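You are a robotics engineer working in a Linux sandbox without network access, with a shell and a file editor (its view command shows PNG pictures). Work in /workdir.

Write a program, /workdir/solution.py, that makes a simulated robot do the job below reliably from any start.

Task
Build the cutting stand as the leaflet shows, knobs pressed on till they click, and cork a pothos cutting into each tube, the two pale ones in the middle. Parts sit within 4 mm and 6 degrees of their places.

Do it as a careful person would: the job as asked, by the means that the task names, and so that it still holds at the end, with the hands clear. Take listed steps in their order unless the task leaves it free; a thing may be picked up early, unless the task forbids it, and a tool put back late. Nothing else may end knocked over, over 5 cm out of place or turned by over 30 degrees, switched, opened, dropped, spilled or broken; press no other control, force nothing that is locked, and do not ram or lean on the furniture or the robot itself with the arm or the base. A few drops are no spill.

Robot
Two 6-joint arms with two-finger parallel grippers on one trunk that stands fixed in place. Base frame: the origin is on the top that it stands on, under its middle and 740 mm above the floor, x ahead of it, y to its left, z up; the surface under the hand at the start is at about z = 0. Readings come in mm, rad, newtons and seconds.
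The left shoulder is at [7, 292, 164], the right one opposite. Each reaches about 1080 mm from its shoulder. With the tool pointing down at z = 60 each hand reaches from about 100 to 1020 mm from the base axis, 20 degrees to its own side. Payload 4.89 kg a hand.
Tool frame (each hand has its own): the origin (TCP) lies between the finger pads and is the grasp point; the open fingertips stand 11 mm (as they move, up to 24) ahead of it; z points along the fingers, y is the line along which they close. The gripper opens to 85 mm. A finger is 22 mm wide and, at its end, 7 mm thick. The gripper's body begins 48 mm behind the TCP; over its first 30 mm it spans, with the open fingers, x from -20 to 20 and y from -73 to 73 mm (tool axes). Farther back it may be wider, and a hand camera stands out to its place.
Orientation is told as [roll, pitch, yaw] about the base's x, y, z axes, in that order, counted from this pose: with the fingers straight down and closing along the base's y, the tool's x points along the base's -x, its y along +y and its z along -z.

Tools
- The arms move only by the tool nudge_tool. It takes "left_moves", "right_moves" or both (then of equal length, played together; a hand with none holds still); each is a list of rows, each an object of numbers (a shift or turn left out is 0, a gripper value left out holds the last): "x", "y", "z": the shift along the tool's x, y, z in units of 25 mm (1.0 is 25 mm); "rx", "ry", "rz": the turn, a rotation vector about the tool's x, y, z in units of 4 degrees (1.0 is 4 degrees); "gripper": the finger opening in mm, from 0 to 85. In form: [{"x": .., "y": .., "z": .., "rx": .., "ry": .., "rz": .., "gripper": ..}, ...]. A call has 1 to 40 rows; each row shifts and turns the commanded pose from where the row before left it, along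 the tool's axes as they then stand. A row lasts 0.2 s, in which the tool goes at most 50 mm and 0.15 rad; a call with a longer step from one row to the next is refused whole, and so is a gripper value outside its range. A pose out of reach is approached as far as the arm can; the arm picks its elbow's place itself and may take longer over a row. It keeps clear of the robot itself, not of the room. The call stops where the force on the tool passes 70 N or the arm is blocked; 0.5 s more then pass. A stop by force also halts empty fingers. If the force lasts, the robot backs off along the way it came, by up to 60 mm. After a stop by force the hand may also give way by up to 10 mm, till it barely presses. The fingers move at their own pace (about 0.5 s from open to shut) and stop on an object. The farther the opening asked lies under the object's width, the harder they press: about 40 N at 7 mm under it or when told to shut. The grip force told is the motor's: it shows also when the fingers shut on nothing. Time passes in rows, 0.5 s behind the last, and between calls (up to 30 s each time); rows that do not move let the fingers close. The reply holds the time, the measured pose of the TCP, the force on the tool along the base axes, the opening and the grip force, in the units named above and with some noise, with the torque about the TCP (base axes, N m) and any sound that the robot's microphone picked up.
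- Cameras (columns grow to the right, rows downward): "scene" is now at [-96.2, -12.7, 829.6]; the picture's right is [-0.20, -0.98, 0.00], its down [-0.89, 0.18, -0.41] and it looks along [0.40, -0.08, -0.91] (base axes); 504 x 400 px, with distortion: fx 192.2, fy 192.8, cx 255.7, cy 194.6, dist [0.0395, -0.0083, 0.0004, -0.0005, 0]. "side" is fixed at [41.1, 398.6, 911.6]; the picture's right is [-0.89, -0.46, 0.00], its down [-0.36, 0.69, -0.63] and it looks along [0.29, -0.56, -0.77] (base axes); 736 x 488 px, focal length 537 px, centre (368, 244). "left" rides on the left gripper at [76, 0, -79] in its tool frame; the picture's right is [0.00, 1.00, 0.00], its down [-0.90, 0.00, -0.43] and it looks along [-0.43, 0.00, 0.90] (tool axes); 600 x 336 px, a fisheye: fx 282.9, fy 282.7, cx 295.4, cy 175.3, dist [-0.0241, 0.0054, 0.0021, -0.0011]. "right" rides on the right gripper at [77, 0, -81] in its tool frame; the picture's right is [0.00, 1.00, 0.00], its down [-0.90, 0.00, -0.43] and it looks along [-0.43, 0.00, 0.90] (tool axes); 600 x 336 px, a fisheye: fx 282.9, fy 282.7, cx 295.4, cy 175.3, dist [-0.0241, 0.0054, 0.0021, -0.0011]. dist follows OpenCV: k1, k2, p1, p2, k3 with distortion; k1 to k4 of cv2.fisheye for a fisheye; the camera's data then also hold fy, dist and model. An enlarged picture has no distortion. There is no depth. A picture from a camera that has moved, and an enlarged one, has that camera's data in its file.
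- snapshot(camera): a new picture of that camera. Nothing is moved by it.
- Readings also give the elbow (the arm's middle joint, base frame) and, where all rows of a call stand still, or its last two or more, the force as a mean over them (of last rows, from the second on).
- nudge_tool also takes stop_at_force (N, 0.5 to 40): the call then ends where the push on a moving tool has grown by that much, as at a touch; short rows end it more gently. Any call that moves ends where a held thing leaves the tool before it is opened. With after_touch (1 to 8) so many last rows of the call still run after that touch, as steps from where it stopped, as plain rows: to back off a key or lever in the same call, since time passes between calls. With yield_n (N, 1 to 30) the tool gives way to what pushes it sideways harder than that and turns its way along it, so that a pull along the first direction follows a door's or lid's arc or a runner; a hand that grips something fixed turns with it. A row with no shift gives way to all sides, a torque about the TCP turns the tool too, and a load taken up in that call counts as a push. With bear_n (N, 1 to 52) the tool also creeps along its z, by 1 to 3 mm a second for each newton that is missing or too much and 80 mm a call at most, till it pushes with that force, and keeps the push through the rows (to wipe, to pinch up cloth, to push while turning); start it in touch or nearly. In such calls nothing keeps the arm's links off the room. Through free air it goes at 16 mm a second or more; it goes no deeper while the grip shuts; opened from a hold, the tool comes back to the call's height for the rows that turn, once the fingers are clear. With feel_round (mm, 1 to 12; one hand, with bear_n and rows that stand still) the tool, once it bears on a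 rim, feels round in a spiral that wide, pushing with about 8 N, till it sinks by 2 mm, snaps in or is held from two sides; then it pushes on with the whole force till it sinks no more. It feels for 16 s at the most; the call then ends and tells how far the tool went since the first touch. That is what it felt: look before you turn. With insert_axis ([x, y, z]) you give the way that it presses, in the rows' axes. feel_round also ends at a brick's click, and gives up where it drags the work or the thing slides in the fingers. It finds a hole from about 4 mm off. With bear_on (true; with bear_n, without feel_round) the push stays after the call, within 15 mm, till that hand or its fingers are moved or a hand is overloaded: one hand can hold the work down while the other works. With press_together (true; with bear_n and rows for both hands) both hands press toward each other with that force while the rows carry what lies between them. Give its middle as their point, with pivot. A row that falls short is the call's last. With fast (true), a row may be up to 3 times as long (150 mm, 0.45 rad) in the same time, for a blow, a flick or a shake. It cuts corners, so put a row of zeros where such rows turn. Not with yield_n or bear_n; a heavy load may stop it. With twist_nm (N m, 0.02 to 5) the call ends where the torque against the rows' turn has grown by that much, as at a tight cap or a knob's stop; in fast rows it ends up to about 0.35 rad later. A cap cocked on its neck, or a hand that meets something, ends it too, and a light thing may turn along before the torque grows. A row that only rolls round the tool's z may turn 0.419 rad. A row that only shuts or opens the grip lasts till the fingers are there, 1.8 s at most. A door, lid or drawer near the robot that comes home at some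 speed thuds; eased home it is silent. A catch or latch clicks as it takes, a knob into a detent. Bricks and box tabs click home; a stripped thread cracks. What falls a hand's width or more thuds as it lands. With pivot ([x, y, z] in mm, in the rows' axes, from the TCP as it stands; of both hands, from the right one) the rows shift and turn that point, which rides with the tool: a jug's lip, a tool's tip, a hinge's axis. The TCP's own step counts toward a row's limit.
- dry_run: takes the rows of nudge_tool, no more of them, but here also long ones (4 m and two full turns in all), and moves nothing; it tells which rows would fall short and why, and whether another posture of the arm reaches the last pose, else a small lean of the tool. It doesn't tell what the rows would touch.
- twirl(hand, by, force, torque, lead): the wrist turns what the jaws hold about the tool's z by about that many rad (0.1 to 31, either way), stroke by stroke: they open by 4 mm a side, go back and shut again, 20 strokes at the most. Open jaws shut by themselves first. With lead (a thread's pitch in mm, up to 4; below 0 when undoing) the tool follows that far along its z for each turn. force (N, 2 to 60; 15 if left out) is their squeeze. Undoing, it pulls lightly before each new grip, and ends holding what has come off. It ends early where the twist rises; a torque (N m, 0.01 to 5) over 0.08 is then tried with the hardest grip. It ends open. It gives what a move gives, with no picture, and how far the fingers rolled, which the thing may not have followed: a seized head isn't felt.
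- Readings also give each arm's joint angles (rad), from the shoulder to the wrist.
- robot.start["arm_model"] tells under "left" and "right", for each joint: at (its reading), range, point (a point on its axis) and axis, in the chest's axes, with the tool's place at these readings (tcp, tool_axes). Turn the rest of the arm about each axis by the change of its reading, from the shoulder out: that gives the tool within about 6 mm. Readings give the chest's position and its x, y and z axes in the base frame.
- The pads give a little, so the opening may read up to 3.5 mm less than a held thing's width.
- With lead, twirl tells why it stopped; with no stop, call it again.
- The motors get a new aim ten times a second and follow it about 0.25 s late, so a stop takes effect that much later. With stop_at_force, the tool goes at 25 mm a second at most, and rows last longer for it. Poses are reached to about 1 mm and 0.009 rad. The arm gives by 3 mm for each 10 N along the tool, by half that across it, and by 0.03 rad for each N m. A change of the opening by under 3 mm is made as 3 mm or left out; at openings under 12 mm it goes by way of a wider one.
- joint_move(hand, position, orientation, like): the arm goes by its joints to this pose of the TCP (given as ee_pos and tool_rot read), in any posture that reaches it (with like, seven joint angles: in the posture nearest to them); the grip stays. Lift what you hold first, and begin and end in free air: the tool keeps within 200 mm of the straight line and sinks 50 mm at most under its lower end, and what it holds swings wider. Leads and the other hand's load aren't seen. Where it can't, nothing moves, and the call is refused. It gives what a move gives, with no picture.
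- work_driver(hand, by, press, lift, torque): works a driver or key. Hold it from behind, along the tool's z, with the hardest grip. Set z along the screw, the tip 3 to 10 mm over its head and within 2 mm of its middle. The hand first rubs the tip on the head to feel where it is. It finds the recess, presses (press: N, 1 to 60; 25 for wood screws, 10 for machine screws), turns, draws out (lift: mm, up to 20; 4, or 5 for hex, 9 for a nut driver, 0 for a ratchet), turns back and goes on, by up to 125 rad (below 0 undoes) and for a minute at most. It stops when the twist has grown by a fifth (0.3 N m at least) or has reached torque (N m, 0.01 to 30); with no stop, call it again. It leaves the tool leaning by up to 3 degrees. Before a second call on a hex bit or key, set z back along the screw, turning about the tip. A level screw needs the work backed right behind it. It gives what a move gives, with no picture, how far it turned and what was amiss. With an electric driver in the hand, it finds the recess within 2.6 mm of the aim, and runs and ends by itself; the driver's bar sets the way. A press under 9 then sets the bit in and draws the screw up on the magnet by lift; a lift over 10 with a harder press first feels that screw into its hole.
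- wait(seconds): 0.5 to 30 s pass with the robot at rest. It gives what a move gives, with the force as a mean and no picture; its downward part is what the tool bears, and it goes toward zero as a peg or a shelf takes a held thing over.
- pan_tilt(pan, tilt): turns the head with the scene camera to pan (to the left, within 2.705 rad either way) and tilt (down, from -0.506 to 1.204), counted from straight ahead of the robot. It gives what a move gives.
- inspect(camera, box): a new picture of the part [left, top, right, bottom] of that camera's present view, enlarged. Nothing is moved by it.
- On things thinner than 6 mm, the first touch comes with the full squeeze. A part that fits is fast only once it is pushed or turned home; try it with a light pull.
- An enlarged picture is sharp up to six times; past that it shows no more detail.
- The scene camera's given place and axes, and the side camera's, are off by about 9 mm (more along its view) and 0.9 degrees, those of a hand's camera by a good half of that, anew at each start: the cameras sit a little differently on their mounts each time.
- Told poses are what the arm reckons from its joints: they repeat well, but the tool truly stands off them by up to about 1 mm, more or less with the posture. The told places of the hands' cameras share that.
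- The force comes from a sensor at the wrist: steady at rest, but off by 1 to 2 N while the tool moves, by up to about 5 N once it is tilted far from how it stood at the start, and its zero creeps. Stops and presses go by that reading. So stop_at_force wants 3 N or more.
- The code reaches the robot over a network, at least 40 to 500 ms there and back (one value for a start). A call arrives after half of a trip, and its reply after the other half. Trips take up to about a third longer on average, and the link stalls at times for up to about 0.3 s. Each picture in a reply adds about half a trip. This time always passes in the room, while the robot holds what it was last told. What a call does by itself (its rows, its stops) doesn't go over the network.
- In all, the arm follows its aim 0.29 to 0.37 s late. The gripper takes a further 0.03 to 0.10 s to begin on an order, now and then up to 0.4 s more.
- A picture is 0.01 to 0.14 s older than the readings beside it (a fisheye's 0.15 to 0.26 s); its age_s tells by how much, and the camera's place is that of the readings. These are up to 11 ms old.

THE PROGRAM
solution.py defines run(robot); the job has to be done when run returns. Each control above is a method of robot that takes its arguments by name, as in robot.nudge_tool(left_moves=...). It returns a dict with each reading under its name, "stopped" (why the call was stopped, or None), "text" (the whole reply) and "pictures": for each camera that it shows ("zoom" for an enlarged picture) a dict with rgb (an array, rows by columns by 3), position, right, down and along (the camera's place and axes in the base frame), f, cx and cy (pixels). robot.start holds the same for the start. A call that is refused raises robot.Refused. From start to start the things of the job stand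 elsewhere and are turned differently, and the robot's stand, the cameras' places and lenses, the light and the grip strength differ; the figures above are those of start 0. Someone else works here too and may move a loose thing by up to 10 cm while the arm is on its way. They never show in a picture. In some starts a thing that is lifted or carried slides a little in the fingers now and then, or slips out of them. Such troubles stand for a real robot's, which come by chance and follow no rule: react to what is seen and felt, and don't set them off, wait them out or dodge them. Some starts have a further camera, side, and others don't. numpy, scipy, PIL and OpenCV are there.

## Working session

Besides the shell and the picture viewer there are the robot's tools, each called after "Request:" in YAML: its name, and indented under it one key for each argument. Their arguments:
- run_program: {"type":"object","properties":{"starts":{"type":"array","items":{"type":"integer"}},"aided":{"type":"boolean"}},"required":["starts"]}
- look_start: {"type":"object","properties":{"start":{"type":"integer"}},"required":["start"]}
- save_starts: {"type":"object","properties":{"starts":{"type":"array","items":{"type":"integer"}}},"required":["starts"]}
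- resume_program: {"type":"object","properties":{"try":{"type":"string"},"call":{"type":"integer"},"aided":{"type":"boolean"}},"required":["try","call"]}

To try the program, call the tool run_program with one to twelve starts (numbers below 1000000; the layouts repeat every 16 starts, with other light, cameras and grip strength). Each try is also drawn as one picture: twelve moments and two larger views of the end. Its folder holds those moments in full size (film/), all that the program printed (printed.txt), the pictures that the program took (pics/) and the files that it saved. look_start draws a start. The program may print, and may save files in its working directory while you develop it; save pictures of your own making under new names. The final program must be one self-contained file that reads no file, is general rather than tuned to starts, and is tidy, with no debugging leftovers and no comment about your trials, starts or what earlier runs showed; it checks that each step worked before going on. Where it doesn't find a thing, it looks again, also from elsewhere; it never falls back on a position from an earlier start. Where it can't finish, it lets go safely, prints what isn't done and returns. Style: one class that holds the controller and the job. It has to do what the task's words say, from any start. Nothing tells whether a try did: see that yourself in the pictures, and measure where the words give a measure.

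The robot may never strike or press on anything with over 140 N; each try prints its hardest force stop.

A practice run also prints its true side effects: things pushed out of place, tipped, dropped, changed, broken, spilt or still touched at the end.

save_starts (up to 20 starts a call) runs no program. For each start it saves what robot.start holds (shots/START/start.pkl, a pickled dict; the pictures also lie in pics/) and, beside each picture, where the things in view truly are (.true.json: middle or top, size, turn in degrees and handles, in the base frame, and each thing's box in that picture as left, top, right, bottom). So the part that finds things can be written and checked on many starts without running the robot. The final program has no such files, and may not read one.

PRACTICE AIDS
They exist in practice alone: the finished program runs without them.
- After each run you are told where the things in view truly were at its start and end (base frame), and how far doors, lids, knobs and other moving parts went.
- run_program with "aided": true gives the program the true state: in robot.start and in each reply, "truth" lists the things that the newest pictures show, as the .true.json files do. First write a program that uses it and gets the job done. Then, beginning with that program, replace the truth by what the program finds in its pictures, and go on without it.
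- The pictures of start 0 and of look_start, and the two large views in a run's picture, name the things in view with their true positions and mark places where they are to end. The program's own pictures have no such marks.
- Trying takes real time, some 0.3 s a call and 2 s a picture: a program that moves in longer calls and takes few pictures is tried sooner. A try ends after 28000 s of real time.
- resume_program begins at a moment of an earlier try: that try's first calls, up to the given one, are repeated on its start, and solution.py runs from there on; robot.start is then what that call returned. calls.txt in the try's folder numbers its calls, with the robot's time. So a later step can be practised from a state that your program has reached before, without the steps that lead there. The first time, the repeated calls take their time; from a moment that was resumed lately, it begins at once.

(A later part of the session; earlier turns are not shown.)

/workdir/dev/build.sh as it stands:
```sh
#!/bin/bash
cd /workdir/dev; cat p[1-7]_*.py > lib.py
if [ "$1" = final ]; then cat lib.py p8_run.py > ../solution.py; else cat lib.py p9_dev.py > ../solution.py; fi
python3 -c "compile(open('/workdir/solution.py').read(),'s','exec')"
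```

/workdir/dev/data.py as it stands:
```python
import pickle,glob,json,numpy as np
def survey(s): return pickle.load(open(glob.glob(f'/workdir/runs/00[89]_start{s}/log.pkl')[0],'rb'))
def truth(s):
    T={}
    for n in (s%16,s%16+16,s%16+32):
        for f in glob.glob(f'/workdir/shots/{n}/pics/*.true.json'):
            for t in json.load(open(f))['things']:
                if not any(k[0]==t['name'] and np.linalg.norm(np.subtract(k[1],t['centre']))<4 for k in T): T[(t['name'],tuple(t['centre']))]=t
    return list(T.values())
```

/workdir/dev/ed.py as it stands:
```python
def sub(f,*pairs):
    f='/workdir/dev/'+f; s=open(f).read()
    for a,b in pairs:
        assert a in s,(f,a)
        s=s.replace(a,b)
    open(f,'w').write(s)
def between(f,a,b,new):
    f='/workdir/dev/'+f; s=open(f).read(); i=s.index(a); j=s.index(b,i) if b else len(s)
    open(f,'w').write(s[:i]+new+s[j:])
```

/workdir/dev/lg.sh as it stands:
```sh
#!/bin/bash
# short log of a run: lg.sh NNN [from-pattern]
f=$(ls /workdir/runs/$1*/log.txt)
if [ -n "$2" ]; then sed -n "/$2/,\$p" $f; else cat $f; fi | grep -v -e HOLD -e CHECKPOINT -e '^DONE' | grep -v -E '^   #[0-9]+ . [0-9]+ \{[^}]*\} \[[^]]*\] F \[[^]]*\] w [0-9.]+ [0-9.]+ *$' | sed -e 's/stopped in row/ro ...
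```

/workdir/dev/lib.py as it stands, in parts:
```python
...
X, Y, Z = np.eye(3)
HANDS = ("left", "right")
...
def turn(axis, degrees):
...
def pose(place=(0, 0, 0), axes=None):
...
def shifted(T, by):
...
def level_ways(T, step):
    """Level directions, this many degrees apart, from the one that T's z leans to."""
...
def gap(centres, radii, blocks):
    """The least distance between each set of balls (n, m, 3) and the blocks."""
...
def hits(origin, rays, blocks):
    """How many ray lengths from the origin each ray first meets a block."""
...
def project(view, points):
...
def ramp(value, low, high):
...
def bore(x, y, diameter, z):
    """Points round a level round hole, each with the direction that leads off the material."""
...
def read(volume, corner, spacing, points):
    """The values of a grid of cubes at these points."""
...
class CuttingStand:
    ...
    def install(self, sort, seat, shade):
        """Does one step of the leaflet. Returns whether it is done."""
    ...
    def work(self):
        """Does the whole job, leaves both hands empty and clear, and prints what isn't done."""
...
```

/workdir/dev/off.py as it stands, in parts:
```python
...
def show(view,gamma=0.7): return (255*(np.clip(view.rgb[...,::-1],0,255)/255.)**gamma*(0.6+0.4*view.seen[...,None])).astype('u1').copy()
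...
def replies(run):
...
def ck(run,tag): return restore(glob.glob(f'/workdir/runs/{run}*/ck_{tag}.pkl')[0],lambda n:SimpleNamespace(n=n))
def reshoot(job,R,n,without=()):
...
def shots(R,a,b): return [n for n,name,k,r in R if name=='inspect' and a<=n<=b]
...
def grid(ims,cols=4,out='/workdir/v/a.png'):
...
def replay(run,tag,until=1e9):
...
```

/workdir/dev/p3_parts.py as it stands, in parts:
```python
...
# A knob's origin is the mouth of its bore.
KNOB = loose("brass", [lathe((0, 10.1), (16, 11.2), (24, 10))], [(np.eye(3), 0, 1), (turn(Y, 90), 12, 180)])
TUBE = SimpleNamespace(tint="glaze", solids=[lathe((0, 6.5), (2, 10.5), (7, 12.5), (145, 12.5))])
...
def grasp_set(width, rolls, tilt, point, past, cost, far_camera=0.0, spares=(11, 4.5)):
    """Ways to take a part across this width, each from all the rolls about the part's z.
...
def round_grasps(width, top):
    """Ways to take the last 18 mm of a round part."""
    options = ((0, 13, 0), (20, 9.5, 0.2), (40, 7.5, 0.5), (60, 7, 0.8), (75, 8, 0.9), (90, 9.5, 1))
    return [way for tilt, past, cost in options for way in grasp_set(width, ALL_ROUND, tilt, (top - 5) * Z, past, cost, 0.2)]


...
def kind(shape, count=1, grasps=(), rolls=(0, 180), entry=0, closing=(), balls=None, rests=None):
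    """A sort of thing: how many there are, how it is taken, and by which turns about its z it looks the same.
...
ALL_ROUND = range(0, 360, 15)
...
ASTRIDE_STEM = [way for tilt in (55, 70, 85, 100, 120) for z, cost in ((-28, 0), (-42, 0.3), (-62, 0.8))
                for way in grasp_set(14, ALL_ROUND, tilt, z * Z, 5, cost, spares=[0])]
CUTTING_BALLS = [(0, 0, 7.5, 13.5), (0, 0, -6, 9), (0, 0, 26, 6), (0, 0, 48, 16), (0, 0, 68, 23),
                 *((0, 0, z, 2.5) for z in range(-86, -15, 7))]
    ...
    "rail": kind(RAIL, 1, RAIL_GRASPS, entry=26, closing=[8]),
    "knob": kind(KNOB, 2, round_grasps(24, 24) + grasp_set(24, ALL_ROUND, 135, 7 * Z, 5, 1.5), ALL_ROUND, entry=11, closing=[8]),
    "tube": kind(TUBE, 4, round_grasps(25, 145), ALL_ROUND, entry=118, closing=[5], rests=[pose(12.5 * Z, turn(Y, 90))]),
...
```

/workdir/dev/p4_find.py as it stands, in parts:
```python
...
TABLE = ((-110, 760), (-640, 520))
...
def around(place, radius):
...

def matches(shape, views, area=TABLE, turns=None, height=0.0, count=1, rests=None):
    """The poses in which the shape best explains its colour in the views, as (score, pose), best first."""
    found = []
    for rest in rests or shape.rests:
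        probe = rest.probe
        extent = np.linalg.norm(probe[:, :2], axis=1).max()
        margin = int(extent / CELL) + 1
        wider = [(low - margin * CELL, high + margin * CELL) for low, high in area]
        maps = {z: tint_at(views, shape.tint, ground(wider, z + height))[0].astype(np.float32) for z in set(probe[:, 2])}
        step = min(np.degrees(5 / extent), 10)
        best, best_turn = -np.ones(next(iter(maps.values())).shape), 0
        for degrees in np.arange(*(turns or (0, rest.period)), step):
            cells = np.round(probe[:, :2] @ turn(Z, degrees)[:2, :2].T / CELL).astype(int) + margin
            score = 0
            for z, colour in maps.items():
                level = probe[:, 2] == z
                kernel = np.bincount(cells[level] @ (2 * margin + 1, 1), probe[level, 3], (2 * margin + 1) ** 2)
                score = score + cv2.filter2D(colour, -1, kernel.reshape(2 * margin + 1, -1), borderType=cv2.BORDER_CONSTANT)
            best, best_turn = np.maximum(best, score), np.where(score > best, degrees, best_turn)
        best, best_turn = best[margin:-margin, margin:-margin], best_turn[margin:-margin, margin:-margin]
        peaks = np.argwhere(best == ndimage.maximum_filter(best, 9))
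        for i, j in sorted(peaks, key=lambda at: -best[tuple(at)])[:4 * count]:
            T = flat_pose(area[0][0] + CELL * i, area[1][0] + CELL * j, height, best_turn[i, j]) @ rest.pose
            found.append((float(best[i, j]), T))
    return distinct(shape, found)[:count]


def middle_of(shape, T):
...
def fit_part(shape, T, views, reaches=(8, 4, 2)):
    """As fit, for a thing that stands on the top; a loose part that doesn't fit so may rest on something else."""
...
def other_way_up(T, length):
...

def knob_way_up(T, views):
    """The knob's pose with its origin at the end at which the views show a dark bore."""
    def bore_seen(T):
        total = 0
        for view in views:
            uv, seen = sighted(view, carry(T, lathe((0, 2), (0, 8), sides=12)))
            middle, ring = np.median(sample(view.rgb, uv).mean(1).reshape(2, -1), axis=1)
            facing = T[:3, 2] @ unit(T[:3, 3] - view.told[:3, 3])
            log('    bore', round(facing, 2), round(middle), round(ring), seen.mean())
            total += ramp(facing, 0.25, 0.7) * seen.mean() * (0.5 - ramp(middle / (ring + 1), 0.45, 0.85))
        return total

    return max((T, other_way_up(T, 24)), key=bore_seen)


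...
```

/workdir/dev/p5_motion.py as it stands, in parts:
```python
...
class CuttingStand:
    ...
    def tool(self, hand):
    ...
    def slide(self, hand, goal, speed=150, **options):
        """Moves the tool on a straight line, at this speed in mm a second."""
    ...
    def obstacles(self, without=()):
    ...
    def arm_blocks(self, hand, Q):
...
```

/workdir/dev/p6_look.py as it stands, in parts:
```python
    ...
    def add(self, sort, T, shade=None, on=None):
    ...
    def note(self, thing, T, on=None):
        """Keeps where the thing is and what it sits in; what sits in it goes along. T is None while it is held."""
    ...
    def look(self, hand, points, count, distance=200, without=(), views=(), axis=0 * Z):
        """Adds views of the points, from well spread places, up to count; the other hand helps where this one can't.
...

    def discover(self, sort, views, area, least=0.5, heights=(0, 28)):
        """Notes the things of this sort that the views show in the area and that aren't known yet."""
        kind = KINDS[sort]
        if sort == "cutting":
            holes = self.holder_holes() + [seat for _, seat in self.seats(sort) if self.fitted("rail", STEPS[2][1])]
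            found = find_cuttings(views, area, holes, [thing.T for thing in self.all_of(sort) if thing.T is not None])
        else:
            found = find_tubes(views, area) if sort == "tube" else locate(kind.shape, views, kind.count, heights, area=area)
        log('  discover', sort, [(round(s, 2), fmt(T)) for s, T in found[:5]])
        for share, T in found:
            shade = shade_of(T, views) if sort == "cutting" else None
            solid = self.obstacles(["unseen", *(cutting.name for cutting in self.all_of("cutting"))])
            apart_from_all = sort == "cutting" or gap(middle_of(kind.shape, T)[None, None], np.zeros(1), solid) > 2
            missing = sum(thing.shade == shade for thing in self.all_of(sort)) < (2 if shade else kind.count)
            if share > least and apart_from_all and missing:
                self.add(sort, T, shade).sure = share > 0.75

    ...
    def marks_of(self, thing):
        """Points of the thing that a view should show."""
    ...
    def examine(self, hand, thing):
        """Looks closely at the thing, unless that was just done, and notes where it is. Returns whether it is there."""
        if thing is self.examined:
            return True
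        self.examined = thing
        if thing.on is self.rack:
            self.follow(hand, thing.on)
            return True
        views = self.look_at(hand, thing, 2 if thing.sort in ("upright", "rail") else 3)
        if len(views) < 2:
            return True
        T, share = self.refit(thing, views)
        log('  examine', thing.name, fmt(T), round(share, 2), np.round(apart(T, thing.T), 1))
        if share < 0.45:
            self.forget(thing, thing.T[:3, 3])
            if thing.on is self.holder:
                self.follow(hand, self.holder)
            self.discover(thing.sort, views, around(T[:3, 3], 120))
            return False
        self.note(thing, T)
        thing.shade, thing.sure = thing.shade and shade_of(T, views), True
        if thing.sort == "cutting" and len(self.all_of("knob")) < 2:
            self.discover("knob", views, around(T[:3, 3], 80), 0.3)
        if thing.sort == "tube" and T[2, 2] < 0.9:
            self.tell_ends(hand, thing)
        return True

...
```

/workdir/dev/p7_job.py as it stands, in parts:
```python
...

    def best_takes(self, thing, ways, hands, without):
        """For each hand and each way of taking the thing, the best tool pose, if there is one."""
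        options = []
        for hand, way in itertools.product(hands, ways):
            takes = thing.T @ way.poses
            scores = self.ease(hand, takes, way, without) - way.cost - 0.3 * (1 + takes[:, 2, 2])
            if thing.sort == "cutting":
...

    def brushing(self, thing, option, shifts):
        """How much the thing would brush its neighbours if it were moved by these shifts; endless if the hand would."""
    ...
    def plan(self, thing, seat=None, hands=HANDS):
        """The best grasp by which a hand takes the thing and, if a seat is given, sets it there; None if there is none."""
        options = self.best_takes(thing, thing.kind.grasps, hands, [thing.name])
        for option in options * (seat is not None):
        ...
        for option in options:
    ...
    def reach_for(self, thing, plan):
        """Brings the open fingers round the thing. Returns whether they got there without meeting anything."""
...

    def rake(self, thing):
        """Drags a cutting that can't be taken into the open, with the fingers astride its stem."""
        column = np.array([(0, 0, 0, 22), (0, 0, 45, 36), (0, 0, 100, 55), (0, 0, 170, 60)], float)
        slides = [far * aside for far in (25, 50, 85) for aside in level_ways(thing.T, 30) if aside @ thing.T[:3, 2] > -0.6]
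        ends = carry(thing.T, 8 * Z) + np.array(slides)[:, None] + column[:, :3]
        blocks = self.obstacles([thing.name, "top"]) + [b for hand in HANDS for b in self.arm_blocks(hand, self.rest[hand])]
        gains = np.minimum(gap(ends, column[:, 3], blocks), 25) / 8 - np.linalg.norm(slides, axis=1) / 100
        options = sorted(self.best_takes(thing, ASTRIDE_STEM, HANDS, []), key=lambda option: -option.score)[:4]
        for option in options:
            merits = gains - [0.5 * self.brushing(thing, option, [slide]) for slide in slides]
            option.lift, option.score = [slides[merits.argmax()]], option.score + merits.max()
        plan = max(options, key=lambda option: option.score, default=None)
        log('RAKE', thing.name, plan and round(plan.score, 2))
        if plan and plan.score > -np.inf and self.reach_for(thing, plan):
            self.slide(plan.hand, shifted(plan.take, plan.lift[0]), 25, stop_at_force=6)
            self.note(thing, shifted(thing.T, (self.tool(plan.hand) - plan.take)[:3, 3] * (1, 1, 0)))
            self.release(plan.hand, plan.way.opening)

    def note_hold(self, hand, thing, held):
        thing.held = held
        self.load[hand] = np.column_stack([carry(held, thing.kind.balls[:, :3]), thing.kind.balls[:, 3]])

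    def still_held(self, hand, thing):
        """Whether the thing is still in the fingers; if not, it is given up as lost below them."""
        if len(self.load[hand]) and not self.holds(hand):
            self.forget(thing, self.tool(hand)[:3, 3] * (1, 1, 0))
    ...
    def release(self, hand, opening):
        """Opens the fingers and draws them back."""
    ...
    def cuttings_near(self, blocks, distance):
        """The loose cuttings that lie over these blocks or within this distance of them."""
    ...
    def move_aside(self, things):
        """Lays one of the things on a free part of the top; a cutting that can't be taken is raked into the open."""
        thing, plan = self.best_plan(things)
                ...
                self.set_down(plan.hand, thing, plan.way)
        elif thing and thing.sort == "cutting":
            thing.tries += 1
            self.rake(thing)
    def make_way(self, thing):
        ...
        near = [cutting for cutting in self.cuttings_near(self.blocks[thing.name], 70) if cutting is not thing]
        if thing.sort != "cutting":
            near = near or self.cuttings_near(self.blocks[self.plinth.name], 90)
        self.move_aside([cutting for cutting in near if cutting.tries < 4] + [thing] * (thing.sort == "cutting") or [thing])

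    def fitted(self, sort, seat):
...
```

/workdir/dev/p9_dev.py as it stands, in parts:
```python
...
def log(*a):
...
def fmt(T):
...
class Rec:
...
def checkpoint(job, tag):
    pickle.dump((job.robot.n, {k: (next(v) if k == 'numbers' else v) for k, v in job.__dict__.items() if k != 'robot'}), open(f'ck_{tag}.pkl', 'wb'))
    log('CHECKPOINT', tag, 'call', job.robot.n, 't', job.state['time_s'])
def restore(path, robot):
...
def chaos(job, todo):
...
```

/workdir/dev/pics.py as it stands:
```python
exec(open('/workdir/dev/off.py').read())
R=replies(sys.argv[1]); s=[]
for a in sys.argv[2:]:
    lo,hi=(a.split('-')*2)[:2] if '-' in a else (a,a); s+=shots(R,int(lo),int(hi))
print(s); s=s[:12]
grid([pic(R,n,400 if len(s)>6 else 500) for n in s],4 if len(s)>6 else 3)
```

Request:
run_program:
  starts: [5]
  aided: true

```text
start 5: the program ran to its end; ended at 341 s after 126 calls; force stops 0; side effects: none; picture: runs/029_start5/film.png
truly, at the start (base frame, mm): stand plinth middle [359.0, 38.0, 14.0], turned -92.0 degrees; wooden upright middle [457.0, 126.0, 9.0], turned 78.0 degrees; wooden upright middle [468.0, -29.0, 9.0], turned -83.0 degrees; tube rail middle [252.0, 51.0, 8.0], turned -86.0 degrees; glass tube middle [339.0, 330.0, 79.0], turned 95.0 degrees; glass tube middle [395.0, 333.0, 79.0], turned 92.0 degrees; glass tube middle [451.0, 335.0, 79.0], turned 92.0 degrees; glass tube middle [507.0, 338.0, 79.0], turned 92.0 degrees; dark pothos cutting middle [11.0, -146.0, 14.0], turned -74.0 degrees; pale pothos cutting middle [247.0, -229.0, 101.0], turned 168.0 degrees; pale pothos cutting middle [430.0, -387.0, 12.0], turned -166.0 degrees; dark pothos cutting middle [170.0, 20.0, 14.0], turned 29.0 degrees; brass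 knob middle [191.0, 260.0, 12.0], turned -50.0 degrees; brass knob middle [36.0, 123.0, 12.0], turned 33.0 degrees; board stack leaflet middle [628.0, 610.0, 133.0], turned -90.0 degrees; cutting holder middle [287.0, -237.0, 51.0], turned -101.0 degrees
truly, at the end (base frame, mm): stand plinth middle [359.0, 38.0, 14.0], turned -92.0 degrees; wooden upright middle [425.0, 31.0, 9.0], turned 84.0 degrees; wooden upright middle [352.0, -117.0, 76.0], turned -92.0 degrees; tube rail middle [252.0, 51.0, 8.0], turned -86.0 degrees; glass tube middle [339.0, 330.0, 79.0], turned 95.0 degrees; glass tube middle [395.0, 333.0, 79.0], turned 92.0 degrees; glass tube middle [451.0, 335.0, 79.0], turned 92.0 degrees; glass tube middle [507.0, 338.0, 79.0], turned 92.0 degrees; dark pothos cutting middle [11.0, -146.0, 14.0], turned -74.0 degrees; pale pothos cutting middle [247.0, -229.0, 101.0], turned 168.0 degrees; pale pothos cutting middle [430.0, -387.0, 12.0], turned -166.0 degrees; dark pothos cutting middle [151.0, 75.0, 14.0], turned -8.0 degrees; brass knob middle [191.0, 260.0, 12.0], turned -50.0 degrees; brass knob middle [36.0, 123.0, 12.0], turned 33.0 degrees
Not done: the upright, 155 mm from the plinth's middle.
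Not done: the rail, 0 mm from the plinth's middle.
Not done: the knob, -155 mm from the plinth's middle.
Not done: the knob, 155 mm from the plinth's middle.
Not done: the tube, -99 mm from the plinth's middle.
Not done: the tube, -33 mm from the plinth's middle.
Not done: the tube, 33 mm from the plinth's middle.
Not done: the tube, 99 mm from the plinth's middle.
Not done: the dark cutting, 99 mm from the plinth's middle.
Not done: the pale cutting, 33 mm from the plinth's middle.
Not done: the pale cutting, -33 mm from the plinth's middle.
Not done: the dark cutting, -99 mm from the plinth's middle.
```

```bash
cd /workdir && W=260 dev/lg.sh 029 | grep -v -e corked | tail -70; python3 dev/hist.py 029 upright;  python3 dev/hist.py 029 pothos
```

```text
  discover upright [(0.87, '(462.6 17.8 9.0|z 0.11 -0.99 0.00|yaw -83.5)'), (0.82, '(447.3 79.3 9.0|z 0.21 0.98 0.00|yaw 78.1)'), (0.19, '(-43.9 -583.4 18.0|z -1.00 0.07 0.00|yaw -93.8)'), (0.0, '(703.0 458.0 18.0|z 0.81 0.59 0.00|yaw 126.3)'), (0.0, '(741.6 4
  discover knob [(0.79, '(35.0 122.4 0.0|z 0.00 0.00 1.00|yaw 0.0)'), (0.58, '(201.7 251.7 12.0|z -0.80 0.60 0.00|yaw 143.2)'), (0.09, '(440.2 -552.8 12.0|z 0.31 0.95 0.00|yaw 71.7)')]
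  discover cutting [(0.92, '(435.3 -385.9 12.7|z 0.23 -0.97 0.09|yaw 13.6)'), (0.91, '(172.8 16.6 13.8|z -0.60 0.80 0.10|yaw 37.5)'), (0.69, '(4.4 -149.0 13.2|z 0.91 0.41 0.10|yaw -66.0)'), (0.57, '(252.0 -230.5 101.4|z 0.00 0.00 1.00|yaw 168.6)')]
    bore -0.06 84 87 1.0
    bore 0.85 43 42 1.0
    bore 0.43 67 59 1.0
    bore -0.06 119 76 1.0
    bore -0.88 69 48 1.0
    bore -0.53 32 60 1.0
  examine knob 11 (182.9 265.5 12.0|z 0.82 -0.57 -0.00|yaw 145.5) 0.53 [ 23.4 177.7]
  examine cutting 14 (5.1 -149.1 12.7|z 0.91 0.41 0.10|yaw -155.5) 0.9 [0.8 0.2]
  * holder 0  (287.0 -238.7 0.0|z 0.00 0.00 1.00|yaw 168.6) 
  * rack 1  (423.1 335.0 0.0|z 0.00 0.00 1.00|yaw 2.5) 
  * plinth 2  (358.6 37.3 0.0|z 0.00 0.00 1.00|yaw 87.7) 
  * rail 7  (251.4 51.2 0.0|z 0.00 0.00 1.00|yaw 93.8) 
  * upright 8  (462.6 17.8 9.0|z 0.11 -0.99 0.00|yaw -83.5) 
  * upright 9  (447.3 79.3 9.0|z 0.21 0.98 0.00|yaw 78.1) 
  * knob 10  (35.0 122.4 0.0|z 0.00 0.00 1.00|yaw 0.0) 
  * knob 11  (182.9 265.5 12.0|z 0.82 -0.57 -0.00|yaw 145.5) 
  * cutting 12 pale (435.3 -385.9 12.7|z 0.23 -0.97 0.09|yaw 103.6) 
  * cutting 13 dark (172.8 16.6 13.8|z -0.60 0.80 0.10|yaw -53.1) 
  * cutting 14 dark (5.1 -149.1 12.7|z 0.91 0.41 0.10|yaw -155.6) 
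  * cutting 15 pale (252.0 -230.5 101.4|z 0.00 0.00 1.00|yaw 5.2) holder 0
STEP 0
  examine upright 9 (447.0 79.7 9.0|z 0.21 0.98 0.00|yaw 78.1) 0.89 [0.4 0.1]
  reach upright 9 right w 36 58 tilt 60 (460.0 141.4 28.1|z -0.10 -0.49 -0.87|yaw -101.9) score 2.98 [ 0.  0. 60.]
  in place 0.97
  CHAOS upright 9 10 26
  FORGET upright 9 [353. -99.   0.]
  examine upright 8 (464.2 17.4 9.0|z 0.09 -1.00 0.00|yaw -84.7) 0.81 [1.7 1.2]
  reach upright 8 right w 36 45.0 tilt 60 (470.0 -45.3 28.1|z -0.05 0.50 -0.87|yaw 95.3) score 2.44 [ 0.  0. 60.]
  in place 0.98
  track plinth 2 0.8 [-0.    0.25 -0.09]
   #88 r 15 {'stop_at_force': 8} [353.1, -98.8, 92.1] F [0.4, 1.1, 2.8] w 35.9 37.2 row 13 (right hand): FORCE
  left to go 0.9
  seated upright 8 1 0.85 [-0.1 -0.1 -0.4 -0.  -0.1  0. ]
STEP 1
  search upright [ 342. -175.   18.]
  discover upright [(0.73, '(424.8 -16.1 9.0|z -0.00 1.00 0.00|yaw 90.2)'), (0.44, '(424.9 -23.7 37.0|z -0.02 1.00 0.00|yaw 91.3)'), (0.34, '(316.2 -242.0 18.0|z 0.97 -0.25 0.00|yaw 75.6)'), (0.27, '(329.4 -214.7 18.0|z 0.98 -0.19 0.00|yaw 79.1)'), (0.23, '(42
  examine upright 19 (424.6 -16.8 9.0|z 0.01 1.00 0.00|yaw 89.6) 0.73 [0.7 0.5]
  examine cutting 13 (172.6 16.5 13.5|z -0.60 0.79 0.09|yaw -53.1) 0.9 [0.4 0.5]
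ASIDE cutting 13 True
  reach cutting 13 right w 27 49 tilt 78 (166.8 24.1 27.5|z 0.07 -0.09 -0.99|yaw -52.7) score 1.93 [ 0.  0. 60.]
  in place 1.0
   #114 r 1 {} [166.5, 23.7, 28.6] F [-0.5, 0.2, 0.3] w 33.1 0.0 row 1 (right hand): the held thing left the tool; 
  set down cutting 13 (150.0 70.0 17.0|z 0.00 0.99 0.12|yaw -90.0)
  examine upright 19 (423.3 -16.6 9.0|z 0.02 1.00 0.00|yaw 89.1) 0.81 [1.3 0.5]
ASIDE upright 19 False
ASIDE upright 19 False
ASIDE upright 19 False
ASIDE upright 19 False
ASIDE upright 19 False
ASIDE upright 19 False
ASIDE upright 19 False
ASIDE upright 19 False
ASIDE upright 19 False
ASIDE upright 19 False
ASIDE upright 19 False
real 319
1 wooden upright [457, 126, 9] yaw 78 tilt 90
1 wooden upright [468, -29, 9] yaw -83 tilt 90
71 wooden upright [456, 126, 69] yaw 134 tilt 90
72 wooden upright [425, 31, 9] yaw 84 tilt 90
84 wooden upright [468, -29, 69] yaw -162 tilt 90
85 wooden upright [352, -117, 104] yaw -92 tilt 0
87 wooden upright [352, -117, 94] yaw -92 tilt 0
88 wooden upright [352, -117, 76] yaw -92 tilt 0
1 dark pothos cutting [11, -146, 14] yaw -74 tilt 84
1 pale pothos cutting [247, -229, 101] yaw 168 tilt 0
1 pale pothos cutting [430, -387, 12] yaw -166 tilt 84
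1 dark pothos cutting [170, 20, 14] yaw 29 tilt 84
117 dark pothos cutting [170, 20, 73] yaw 29 tilt 84
118 dark pothos cutting [150, 75, 62] yaw -10 tilt 82
119 dark pothos cutting [150, 75, 15] yaw -10 tilt 82
```

```bash
cd /workdir && python3 dev/pics.py 029 38-47
```

```text
[38, 40, 42, 44, 46]
```

View /workdir/v/a.png

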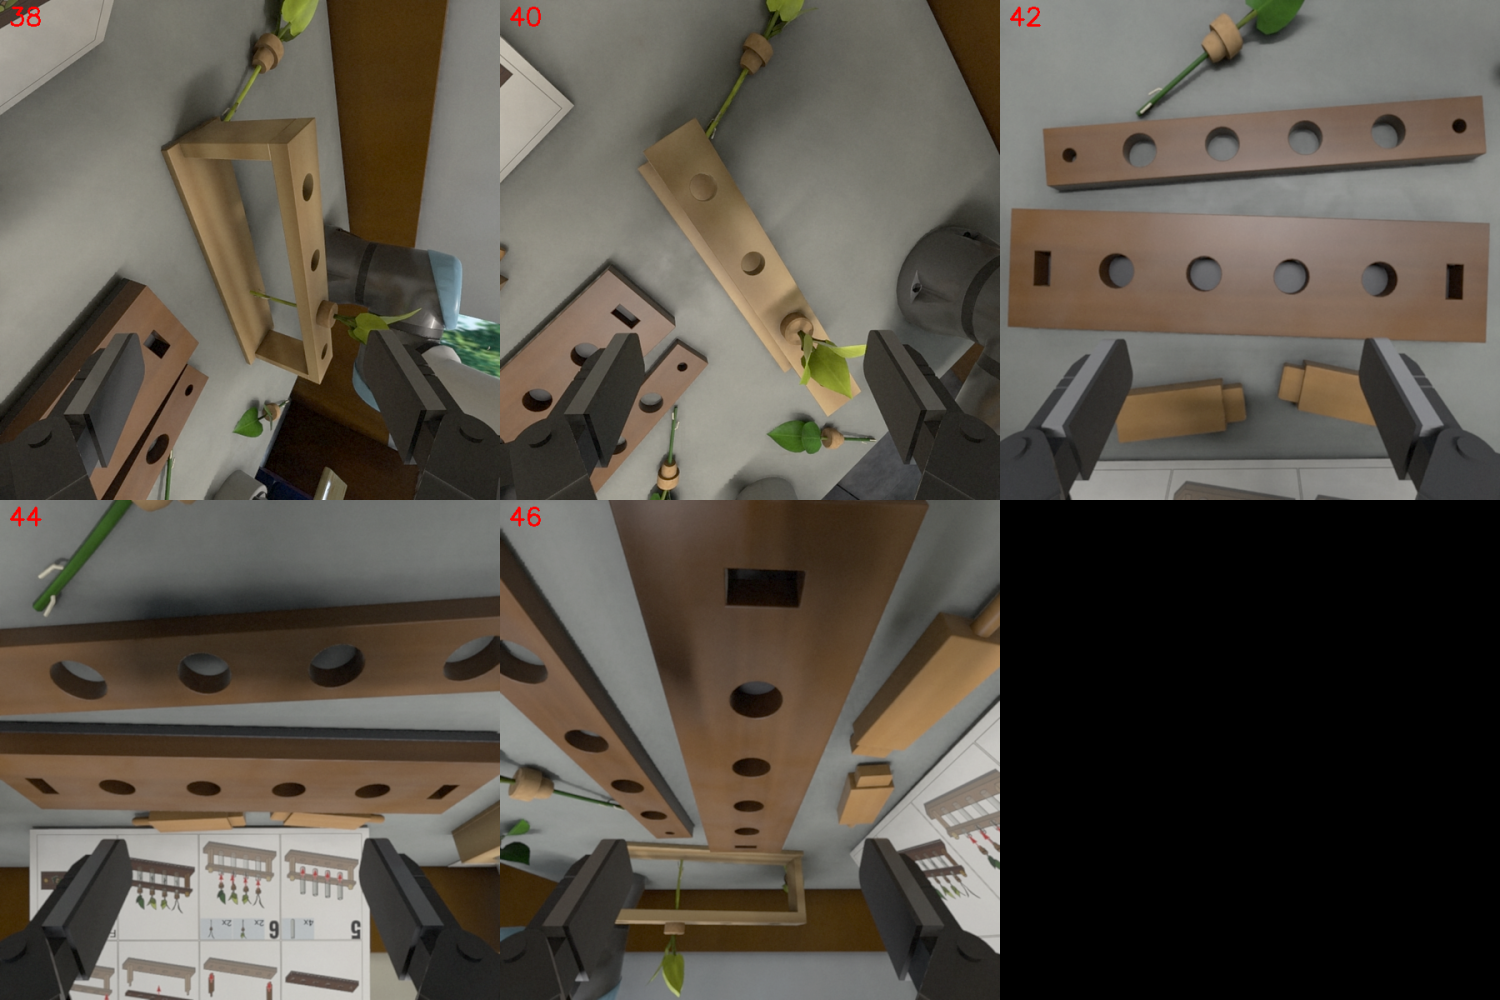

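```bash
cd /workdir && cat > /tmp/b.py <<'EOF'
exec(open('/workdir/dev/off.py').read())
ims=[]
for run,tag,rng,P in (('029','stock',(49,55),(191,260,12)),('027','stock',(160,166),(88,195,12)),('027','stock',(182,190),(91,25,12)),('027','stock',(205,219),(91,25,12))):
    R=replies(run); job=ck(run,tag)
    for n in shots(R,*rng):
        v=reshoot(job,R,n); uv,d=project(v,np.array(P,float)); s=int(25*v.f/d); u,w=np.round(uv).astype(int)
        im=np.pad(show(v,0.8),((200,200),(200,200),(0,0)))
        if 0<u<600 and 0<w<600: 
            c=cv2.resize(im[200+w-s:200+w+s,200+u-s:200+u+s],(260,260)); cv2.putText(c,str(n),(5,20),0,.6,(0,0,255),2); ims.append(c)
grid(ims[:15],5)
EOF
python3 /tmp/b.py
```

```text
(no output)
```

View /workdir/v/a.png

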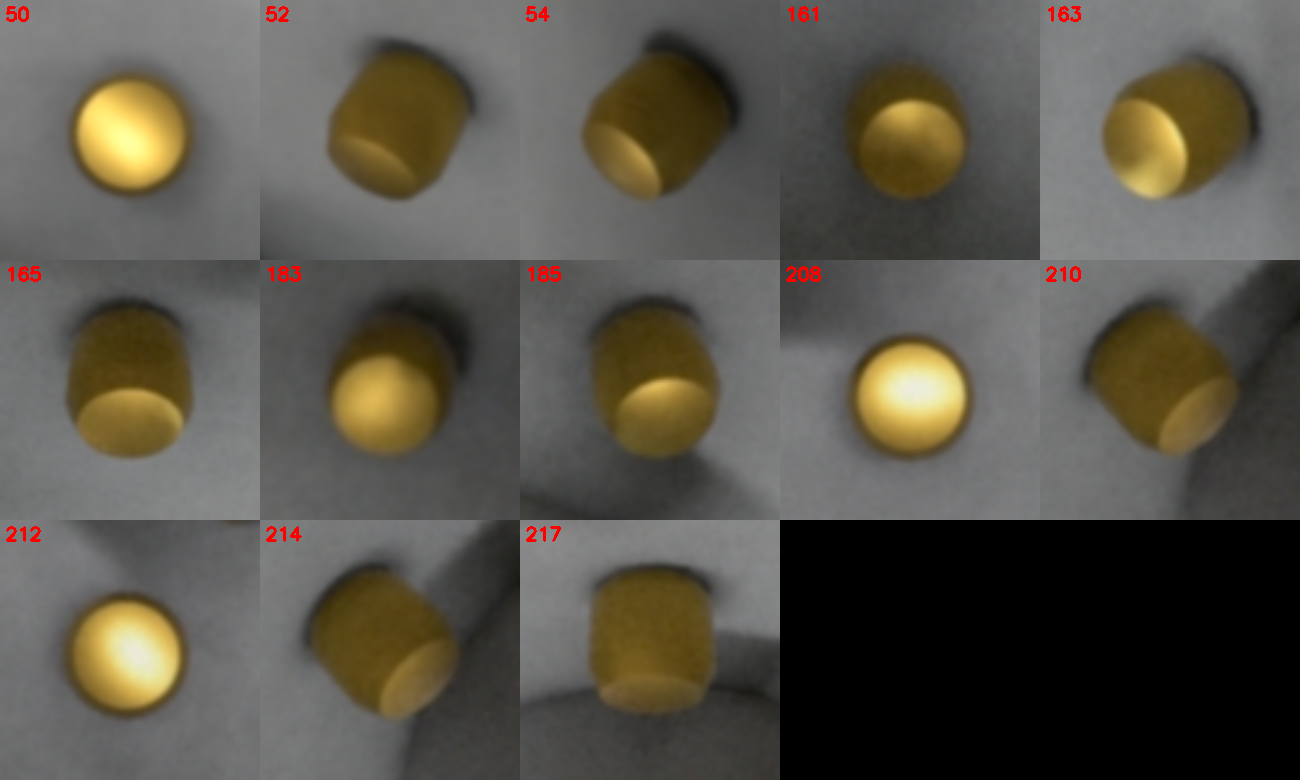

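```bash
cd /workdir && cat > /tmp/e.py <<'EOF'
exec(open('/workdir/dev/ed.py').read())
sub('p3_parts.py',(', [(np.eye(3), 0, 1), (turn(Y, 90), 12, 180)])',', [(np.eye(3), 0, 1)])'),
('''ALL_ROUND, entry=11, closing=[8]),''','''ALL_ROUND,
                 entry=11, closing=[8], rests=[np.eye(4), pose(12 * Z, turn(Y, 90))]),'''),
('''CUTTING_BALLS = [''','''ON_ITS_BACK = [way for tilt in (0, 20) for way in grasp_set(13, ALL_ROUND, tilt, 0 * Z, -4 - tilt / 5, tilt / 40, spares=[0])]
CUTTING_BALLS = ['''))
between('p4_find.py','def knob_way_up(','    def bore_seen(','''def fit_knob(T, views):
    """As fit_part, for a knob in any attitude; its origin is put at the end at which the views show a dark bore."""
''')
sub('p4_find.py',('''    return max((T, other_way_up(T, 24)), key=bore_seen)
''','''    attitudes = [np.eye(3)] + [turn(Z, yaw) @ turn(Y, 90) for yaw in range(0, 180, 30)]
    fits = [fit_part(KNOB, pose(middle_of(KNOB, T), axes) @ pose(-12 * Z), views) for axes in attitudes]
    log('    knob', [round(s, 2) for _, s in fits])
    T, share = max(fits, key=lambda found: found[1] + 0.06 * found[0][2, 2])
    return max((T, other_way_up(T, 24)), key=bore_seen), share
'''),("            log('    bore', round(facing, 2), round(middle), round(ring), seen.mean())\n","            if facing > 0.25: log('    bore', round(facing, 2), round(middle), round(ring), seen.mean())\n"),
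('''def matches(shape, views, area=TABLE, turns=None, height=0.0, count=1, rests=None):''','''def matches(shape, views, area=TABLE, turns=None, height=0.0, count=1):'''),('for rest in rests or shape.rests:','for rest in shape.rests:'))
sub('p6_look.py',('''        if thing.sort != "cutting":
            T, share = fit_part(thing.kind.shape, thing.T, views)
            return knob_way_up(T, views) if thing.sort == "knob" else T, share
''','''        if thing.sort != "cutting":
            return fit_knob(thing.T, views) if thing.sort == "knob" else fit_part(thing.kind.shape, thing.T, views)
'''),('def discover(self, sort, views, area, least=0.5, heights=(0, 28)):','def discover(self, sort, views, area, heights=(0, 28)):'),
('if share > least and apart','if share > (0.3 if sort == "knob" else 0.5) and apart'),('around(T[:3, 3], 80), 0.3)','around(T[:3, 3], 80))'))
sub('p7_job.py',('''    def best_takes(self, thing, ways, hands, without):
        """For each hand and each way of taking the thing, the best tool pose, if there is one."""''','''    def best_takes(self, thing, frame, ways, hands, without):
        """For each hand and each of the ways, told in this frame, of taking the thing: the best tool pose, if any."""'''),
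('takes = thing.T @ way.poses','takes = frame @ way.poses'),('self.best_takes(thing, thing.kind.grasps,','self.best_takes(thing, thing.T, thing.kind.grasps,'))
between('p7_job.py','    def rake(','    def note_hold(','''    def rake(self, thing):
        """Drags a thing that can't be taken into the open: a cutting astride its stem, the rest under the fingertips."""
        soft, middle = thing.sort == "cutting", middle_of(thing.kind.shape, thing.T)
        column = np.array([(0, 0, 0, 22), (0, 0, 45, 36), (0, 0, 100, 55), (0, 0, 170, 60)], float)
        slides = [far * aside for far in (25, 50, 85) for aside in level_ways(thing.T, 30) if aside @ thing.T[:3, 2] > -0.6]
        blocks = self.obstacles([thing.name, "top"]) + [b for hand in HANDS for b in self.arm_blocks(hand, self.rest[hand])]
        room = gap(middle + np.array(slides)[:, None] + column[:, :3], column[:, 3], blocks)
        gains = np.minimum(room, 30) / 8 - np.linalg.norm(slides, axis=1) / 100
        back = pose(middle + (200 - hits(middle + 200 * Z, -Z[None], self.blocks[thing.name])[0]) * Z)
        options = self.best_takes(thing, *((thing.T, ASTRIDE_STEM) if soft else (back, ON_ITS_BACK)), HANDS, [])
        options = sorted(options, key=lambda option: -option.score)[:4]
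        for option in options:
            merits = gains - [0.5 * self.brushing(thing, option, [slide]) for slide in slides]
            option.lift, option.score = [slides[merits.argmax()]], option.score + merits.max()
        plan = max(options, key=lambda option: option.score, default=None)
        log('RAKE', thing.name, plan and round(plan.score, 2))
        if plan and plan.score > -np.inf and self.reach_for(thing, plan):
            if not soft:
                self.slide(plan.hand, shifted(plan.take, -12 * Z), 10, stop_at_force=5)
            press = {"stop_at_force": 6} if soft else {"bear_n": 6}
            self.slide(plan.hand, shifted(self.aim[plan.hand], plan.lift[0]), 25, **press)
            self.note(thing, shifted(thing.T, (self.tool(plan.hand) - plan.take)[:3, 3] * (1, 1, 0)))
            self.release(plan.hand, plan.way.opening)

''')
sub('p7_job.py',('''a cutting that can't be taken is raked''','''one that can't be taken is raked'''),('''        elif thing and thing.sort == "cutting":
''','''        elif thing and not thing.on:
'''),('''        if thing.sort != "cutting":
            near = near or self.cuttings_near(self.blocks[self.plinth.name], 90)''','''        if thing.sort != "cutting" and not near and self.plan(thing):
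            near = self.cuttings_near(self.blocks[self.plinth.name], 90)'''))
EOF
python3 /tmp/e.py && dev/build.sh && grep CHECKP runs/029*/log.txt; cat > /tmp/b.py <<'EOF'
exec(open('/workdir/dev/off.py').read())
job,R=replay('029','s0')
th=job.add('upright',pose((423.3,-16.6,9),turn(Z,89.1)@turn(Y,90)))
job.reach_for=lambda t,p: print(p.hand,fmt(p.take),p.lift)
job.rake(th)
R=replies('029'); job=ck('029','stock'); V=[reshoot(job,R,n,['knob 11']) for n in (50,52,54)]
print(fmt(fit_knob(job.things[11].T,V)[0]))
EOF
python3 /tmp/b.py
```

```text
CHECKPOINT stock call 61 t 174.0
CHECKPOINT clear call 61 t 174.0
CHECKPOINT s0 call 91 t 245.1
RAKE upright 18 3.19
left (424.0 25.9 46.3|z 0.00 0.00 -1.00|yaw 180.0) [array([24.99651069, -0.41767616,  0.        ])]
    knob [0.76, 0.36, 0.31, 0.48, 0.52, 0.4, 0.51]
    bore 1.0 212 129 1.0
    bore 0.45 47 94 1.0
    bore 0.45 69 80 1.0
(190.7 259.7 0.0|z 0.00 0.00 1.00|yaw -0.1)
```

```bash
cd /workdir && cat > /tmp/e.py <<'EOF'
exec(open('/workdir/dev/ed.py').read())
sub('p4_find.py',('ramp(facing, 0.25, 0.7)','ramp(facing, 0.4, 0.85)'))
sub('p6_look.py',('''        if thing.sort == "tube" and T[2, 2] < 0.9:
''','''        if thing.sort == "knob" and abs(T[2, 2]) < 0.5:
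            views = self.look(hand, self.marks_of(thing), 3, 170, [thing.name], axis=np.cross(Z, T[:3, 2])) + views
            self.note(thing, fit_knob(T, views)[0])
        if thing.sort == "tube" and T[2, 2] < 0.9:
'''))
open('/workdir/dev/p9_dev.py','a').write('''def go_on(job, done):
    # runs work() from a checkpoint after so many steps
    job.take_stock = lambda: None
    if done >= 0: job.clear_parts = lambda: None
    left = [max(done, 0)]; install = job.install
    def skip(*step):
        left[0] -= 1
        return left[0] >= 0 or install(*step)
    job.install = skip
    job.work()
''')
sub('p9_dev.py',("if k != 'robot'}","if k != 'robot' and not callable(v)}"))
EOF
python3 /tmp/e.py && dev/build.sh && cat > dev/script.py <<'EOF'
job=restore('/workdir/runs/029_start5/ck_s0.pkl',lambda n:Rec(robot,n))
chaos(job,dict(upright=[None,0.9],rail=[0.3],knob=[0.5,None,0.8],tube=[0.5,None,0.8,None,0.3],cutting=[None,0.7]))
go_on(job,1)
EOF
```

```text
(no output)
```

Request:
resume_program:
  try: "029_start5"
  call: 91
  aided: true

```text
start 5: the program ran to its end; ended at 919 s after 259 calls; force stops 0; side effects: none; picture: runs/030_start5/film.png
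truly, at the start (base frame, mm): stand plinth middle [359.0, 38.0, 14.0], turned -92.0 degrees; wooden upright middle [457.0, 126.0, 9.0], turned 78.0 degrees; wooden upright middle [468.0, -29.0, 9.0], turned -83.0 degrees; tube rail middle [252.0, 51.0, 8.0], turned -86.0 degrees; glass tube middle [339.0, 330.0, 79.0], turned 95.0 degrees; glass tube middle [395.0, 333.0, 79.0], turned 92.0 degrees; glass tube middle [451.0, 335.0, 79.0], turned 92.0 degrees; glass tube middle [507.0, 338.0, 79.0], turned 92.0 degrees; dark pothos cutting middle [11.0, -146.0, 14.0], turned -74.0 degrees; pale pothos cutting middle [247.0, -229.0, 101.0], turned 168.0 degrees; pale pothos cutting middle [430.0, -387.0, 12.0], turned -166.0 degrees; dark pothos cutting middle [170.0, 20.0, 14.0], turned 29.0 degrees; brass knob middle [191.0, 260.0, 12.0], turned -50.0 degrees; brass knob middle [36.0, 123.0, 12.0], turned 33.0 degrees; board stack leaflet middle [628.0, 610.0, 133.0], turned -90.0 degrees; cutting holder middle [287.0, -237.0, 51.0], turned -101.0 degrees
truly, at the end (base frame, mm): stand plinth middle [359.0, 38.0, 14.0], turned -92.0 degrees; wooden upright middle [365.0, 193.0, 76.0], turned 88.0 degrees; wooden upright middle [353.0, -117.0, 76.0], turned -92.0 degrees; tube rail middle [359.0, 39.0, 121.0], turned -92.0 degrees; glass tube middle [339.0, 330.0, 79.0], turned 95.0 degrees; glass tube middle [395.0, 333.0, 79.0], turned 92.0 degrees; glass tube middle [451.0, 335.0, 79.0], turned 92.0 degrees; glass tube middle [507.0, 338.0, 79.0], turned 92.0 degrees; dark pothos cutting middle [11.0, -146.0, 14.0], turned -74.0 degrees; pale pothos cutting middle [247.0, -229.0, 101.0], turned 168.0 degrees; pale pothos cutting middle [430.0, -387.0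, 12.0], turned -166.0 degrees; dark pothos cutting middle [209.0, 35.0, 14.0], turned -5.0 degrees; brass knob middle [353.0, -117.0, 140.0], turned -82.0 degrees; brass knob middle [213.0, 118.0, 12.0], turned 129.0 degrees
Not done: the knob, 155 mm from the plinth's middle.
Not done: the tube, -99 mm from the plinth's middle.
Not done: the tube, -33 mm from the plinth's middle.
Not done: the tube, 33 mm from the plinth's middle.
Not done: the tube, 99 mm from the plinth's middle.
Not done: the dark cutting, 99 mm from the plinth's middle.
Not done: the pale cutting, 33 mm from the plinth's middle.
Not done: the pale cutting, -33 mm from the plinth's middle.
Not done: the dark cutting, -99 mm from the plinth's middle.
```

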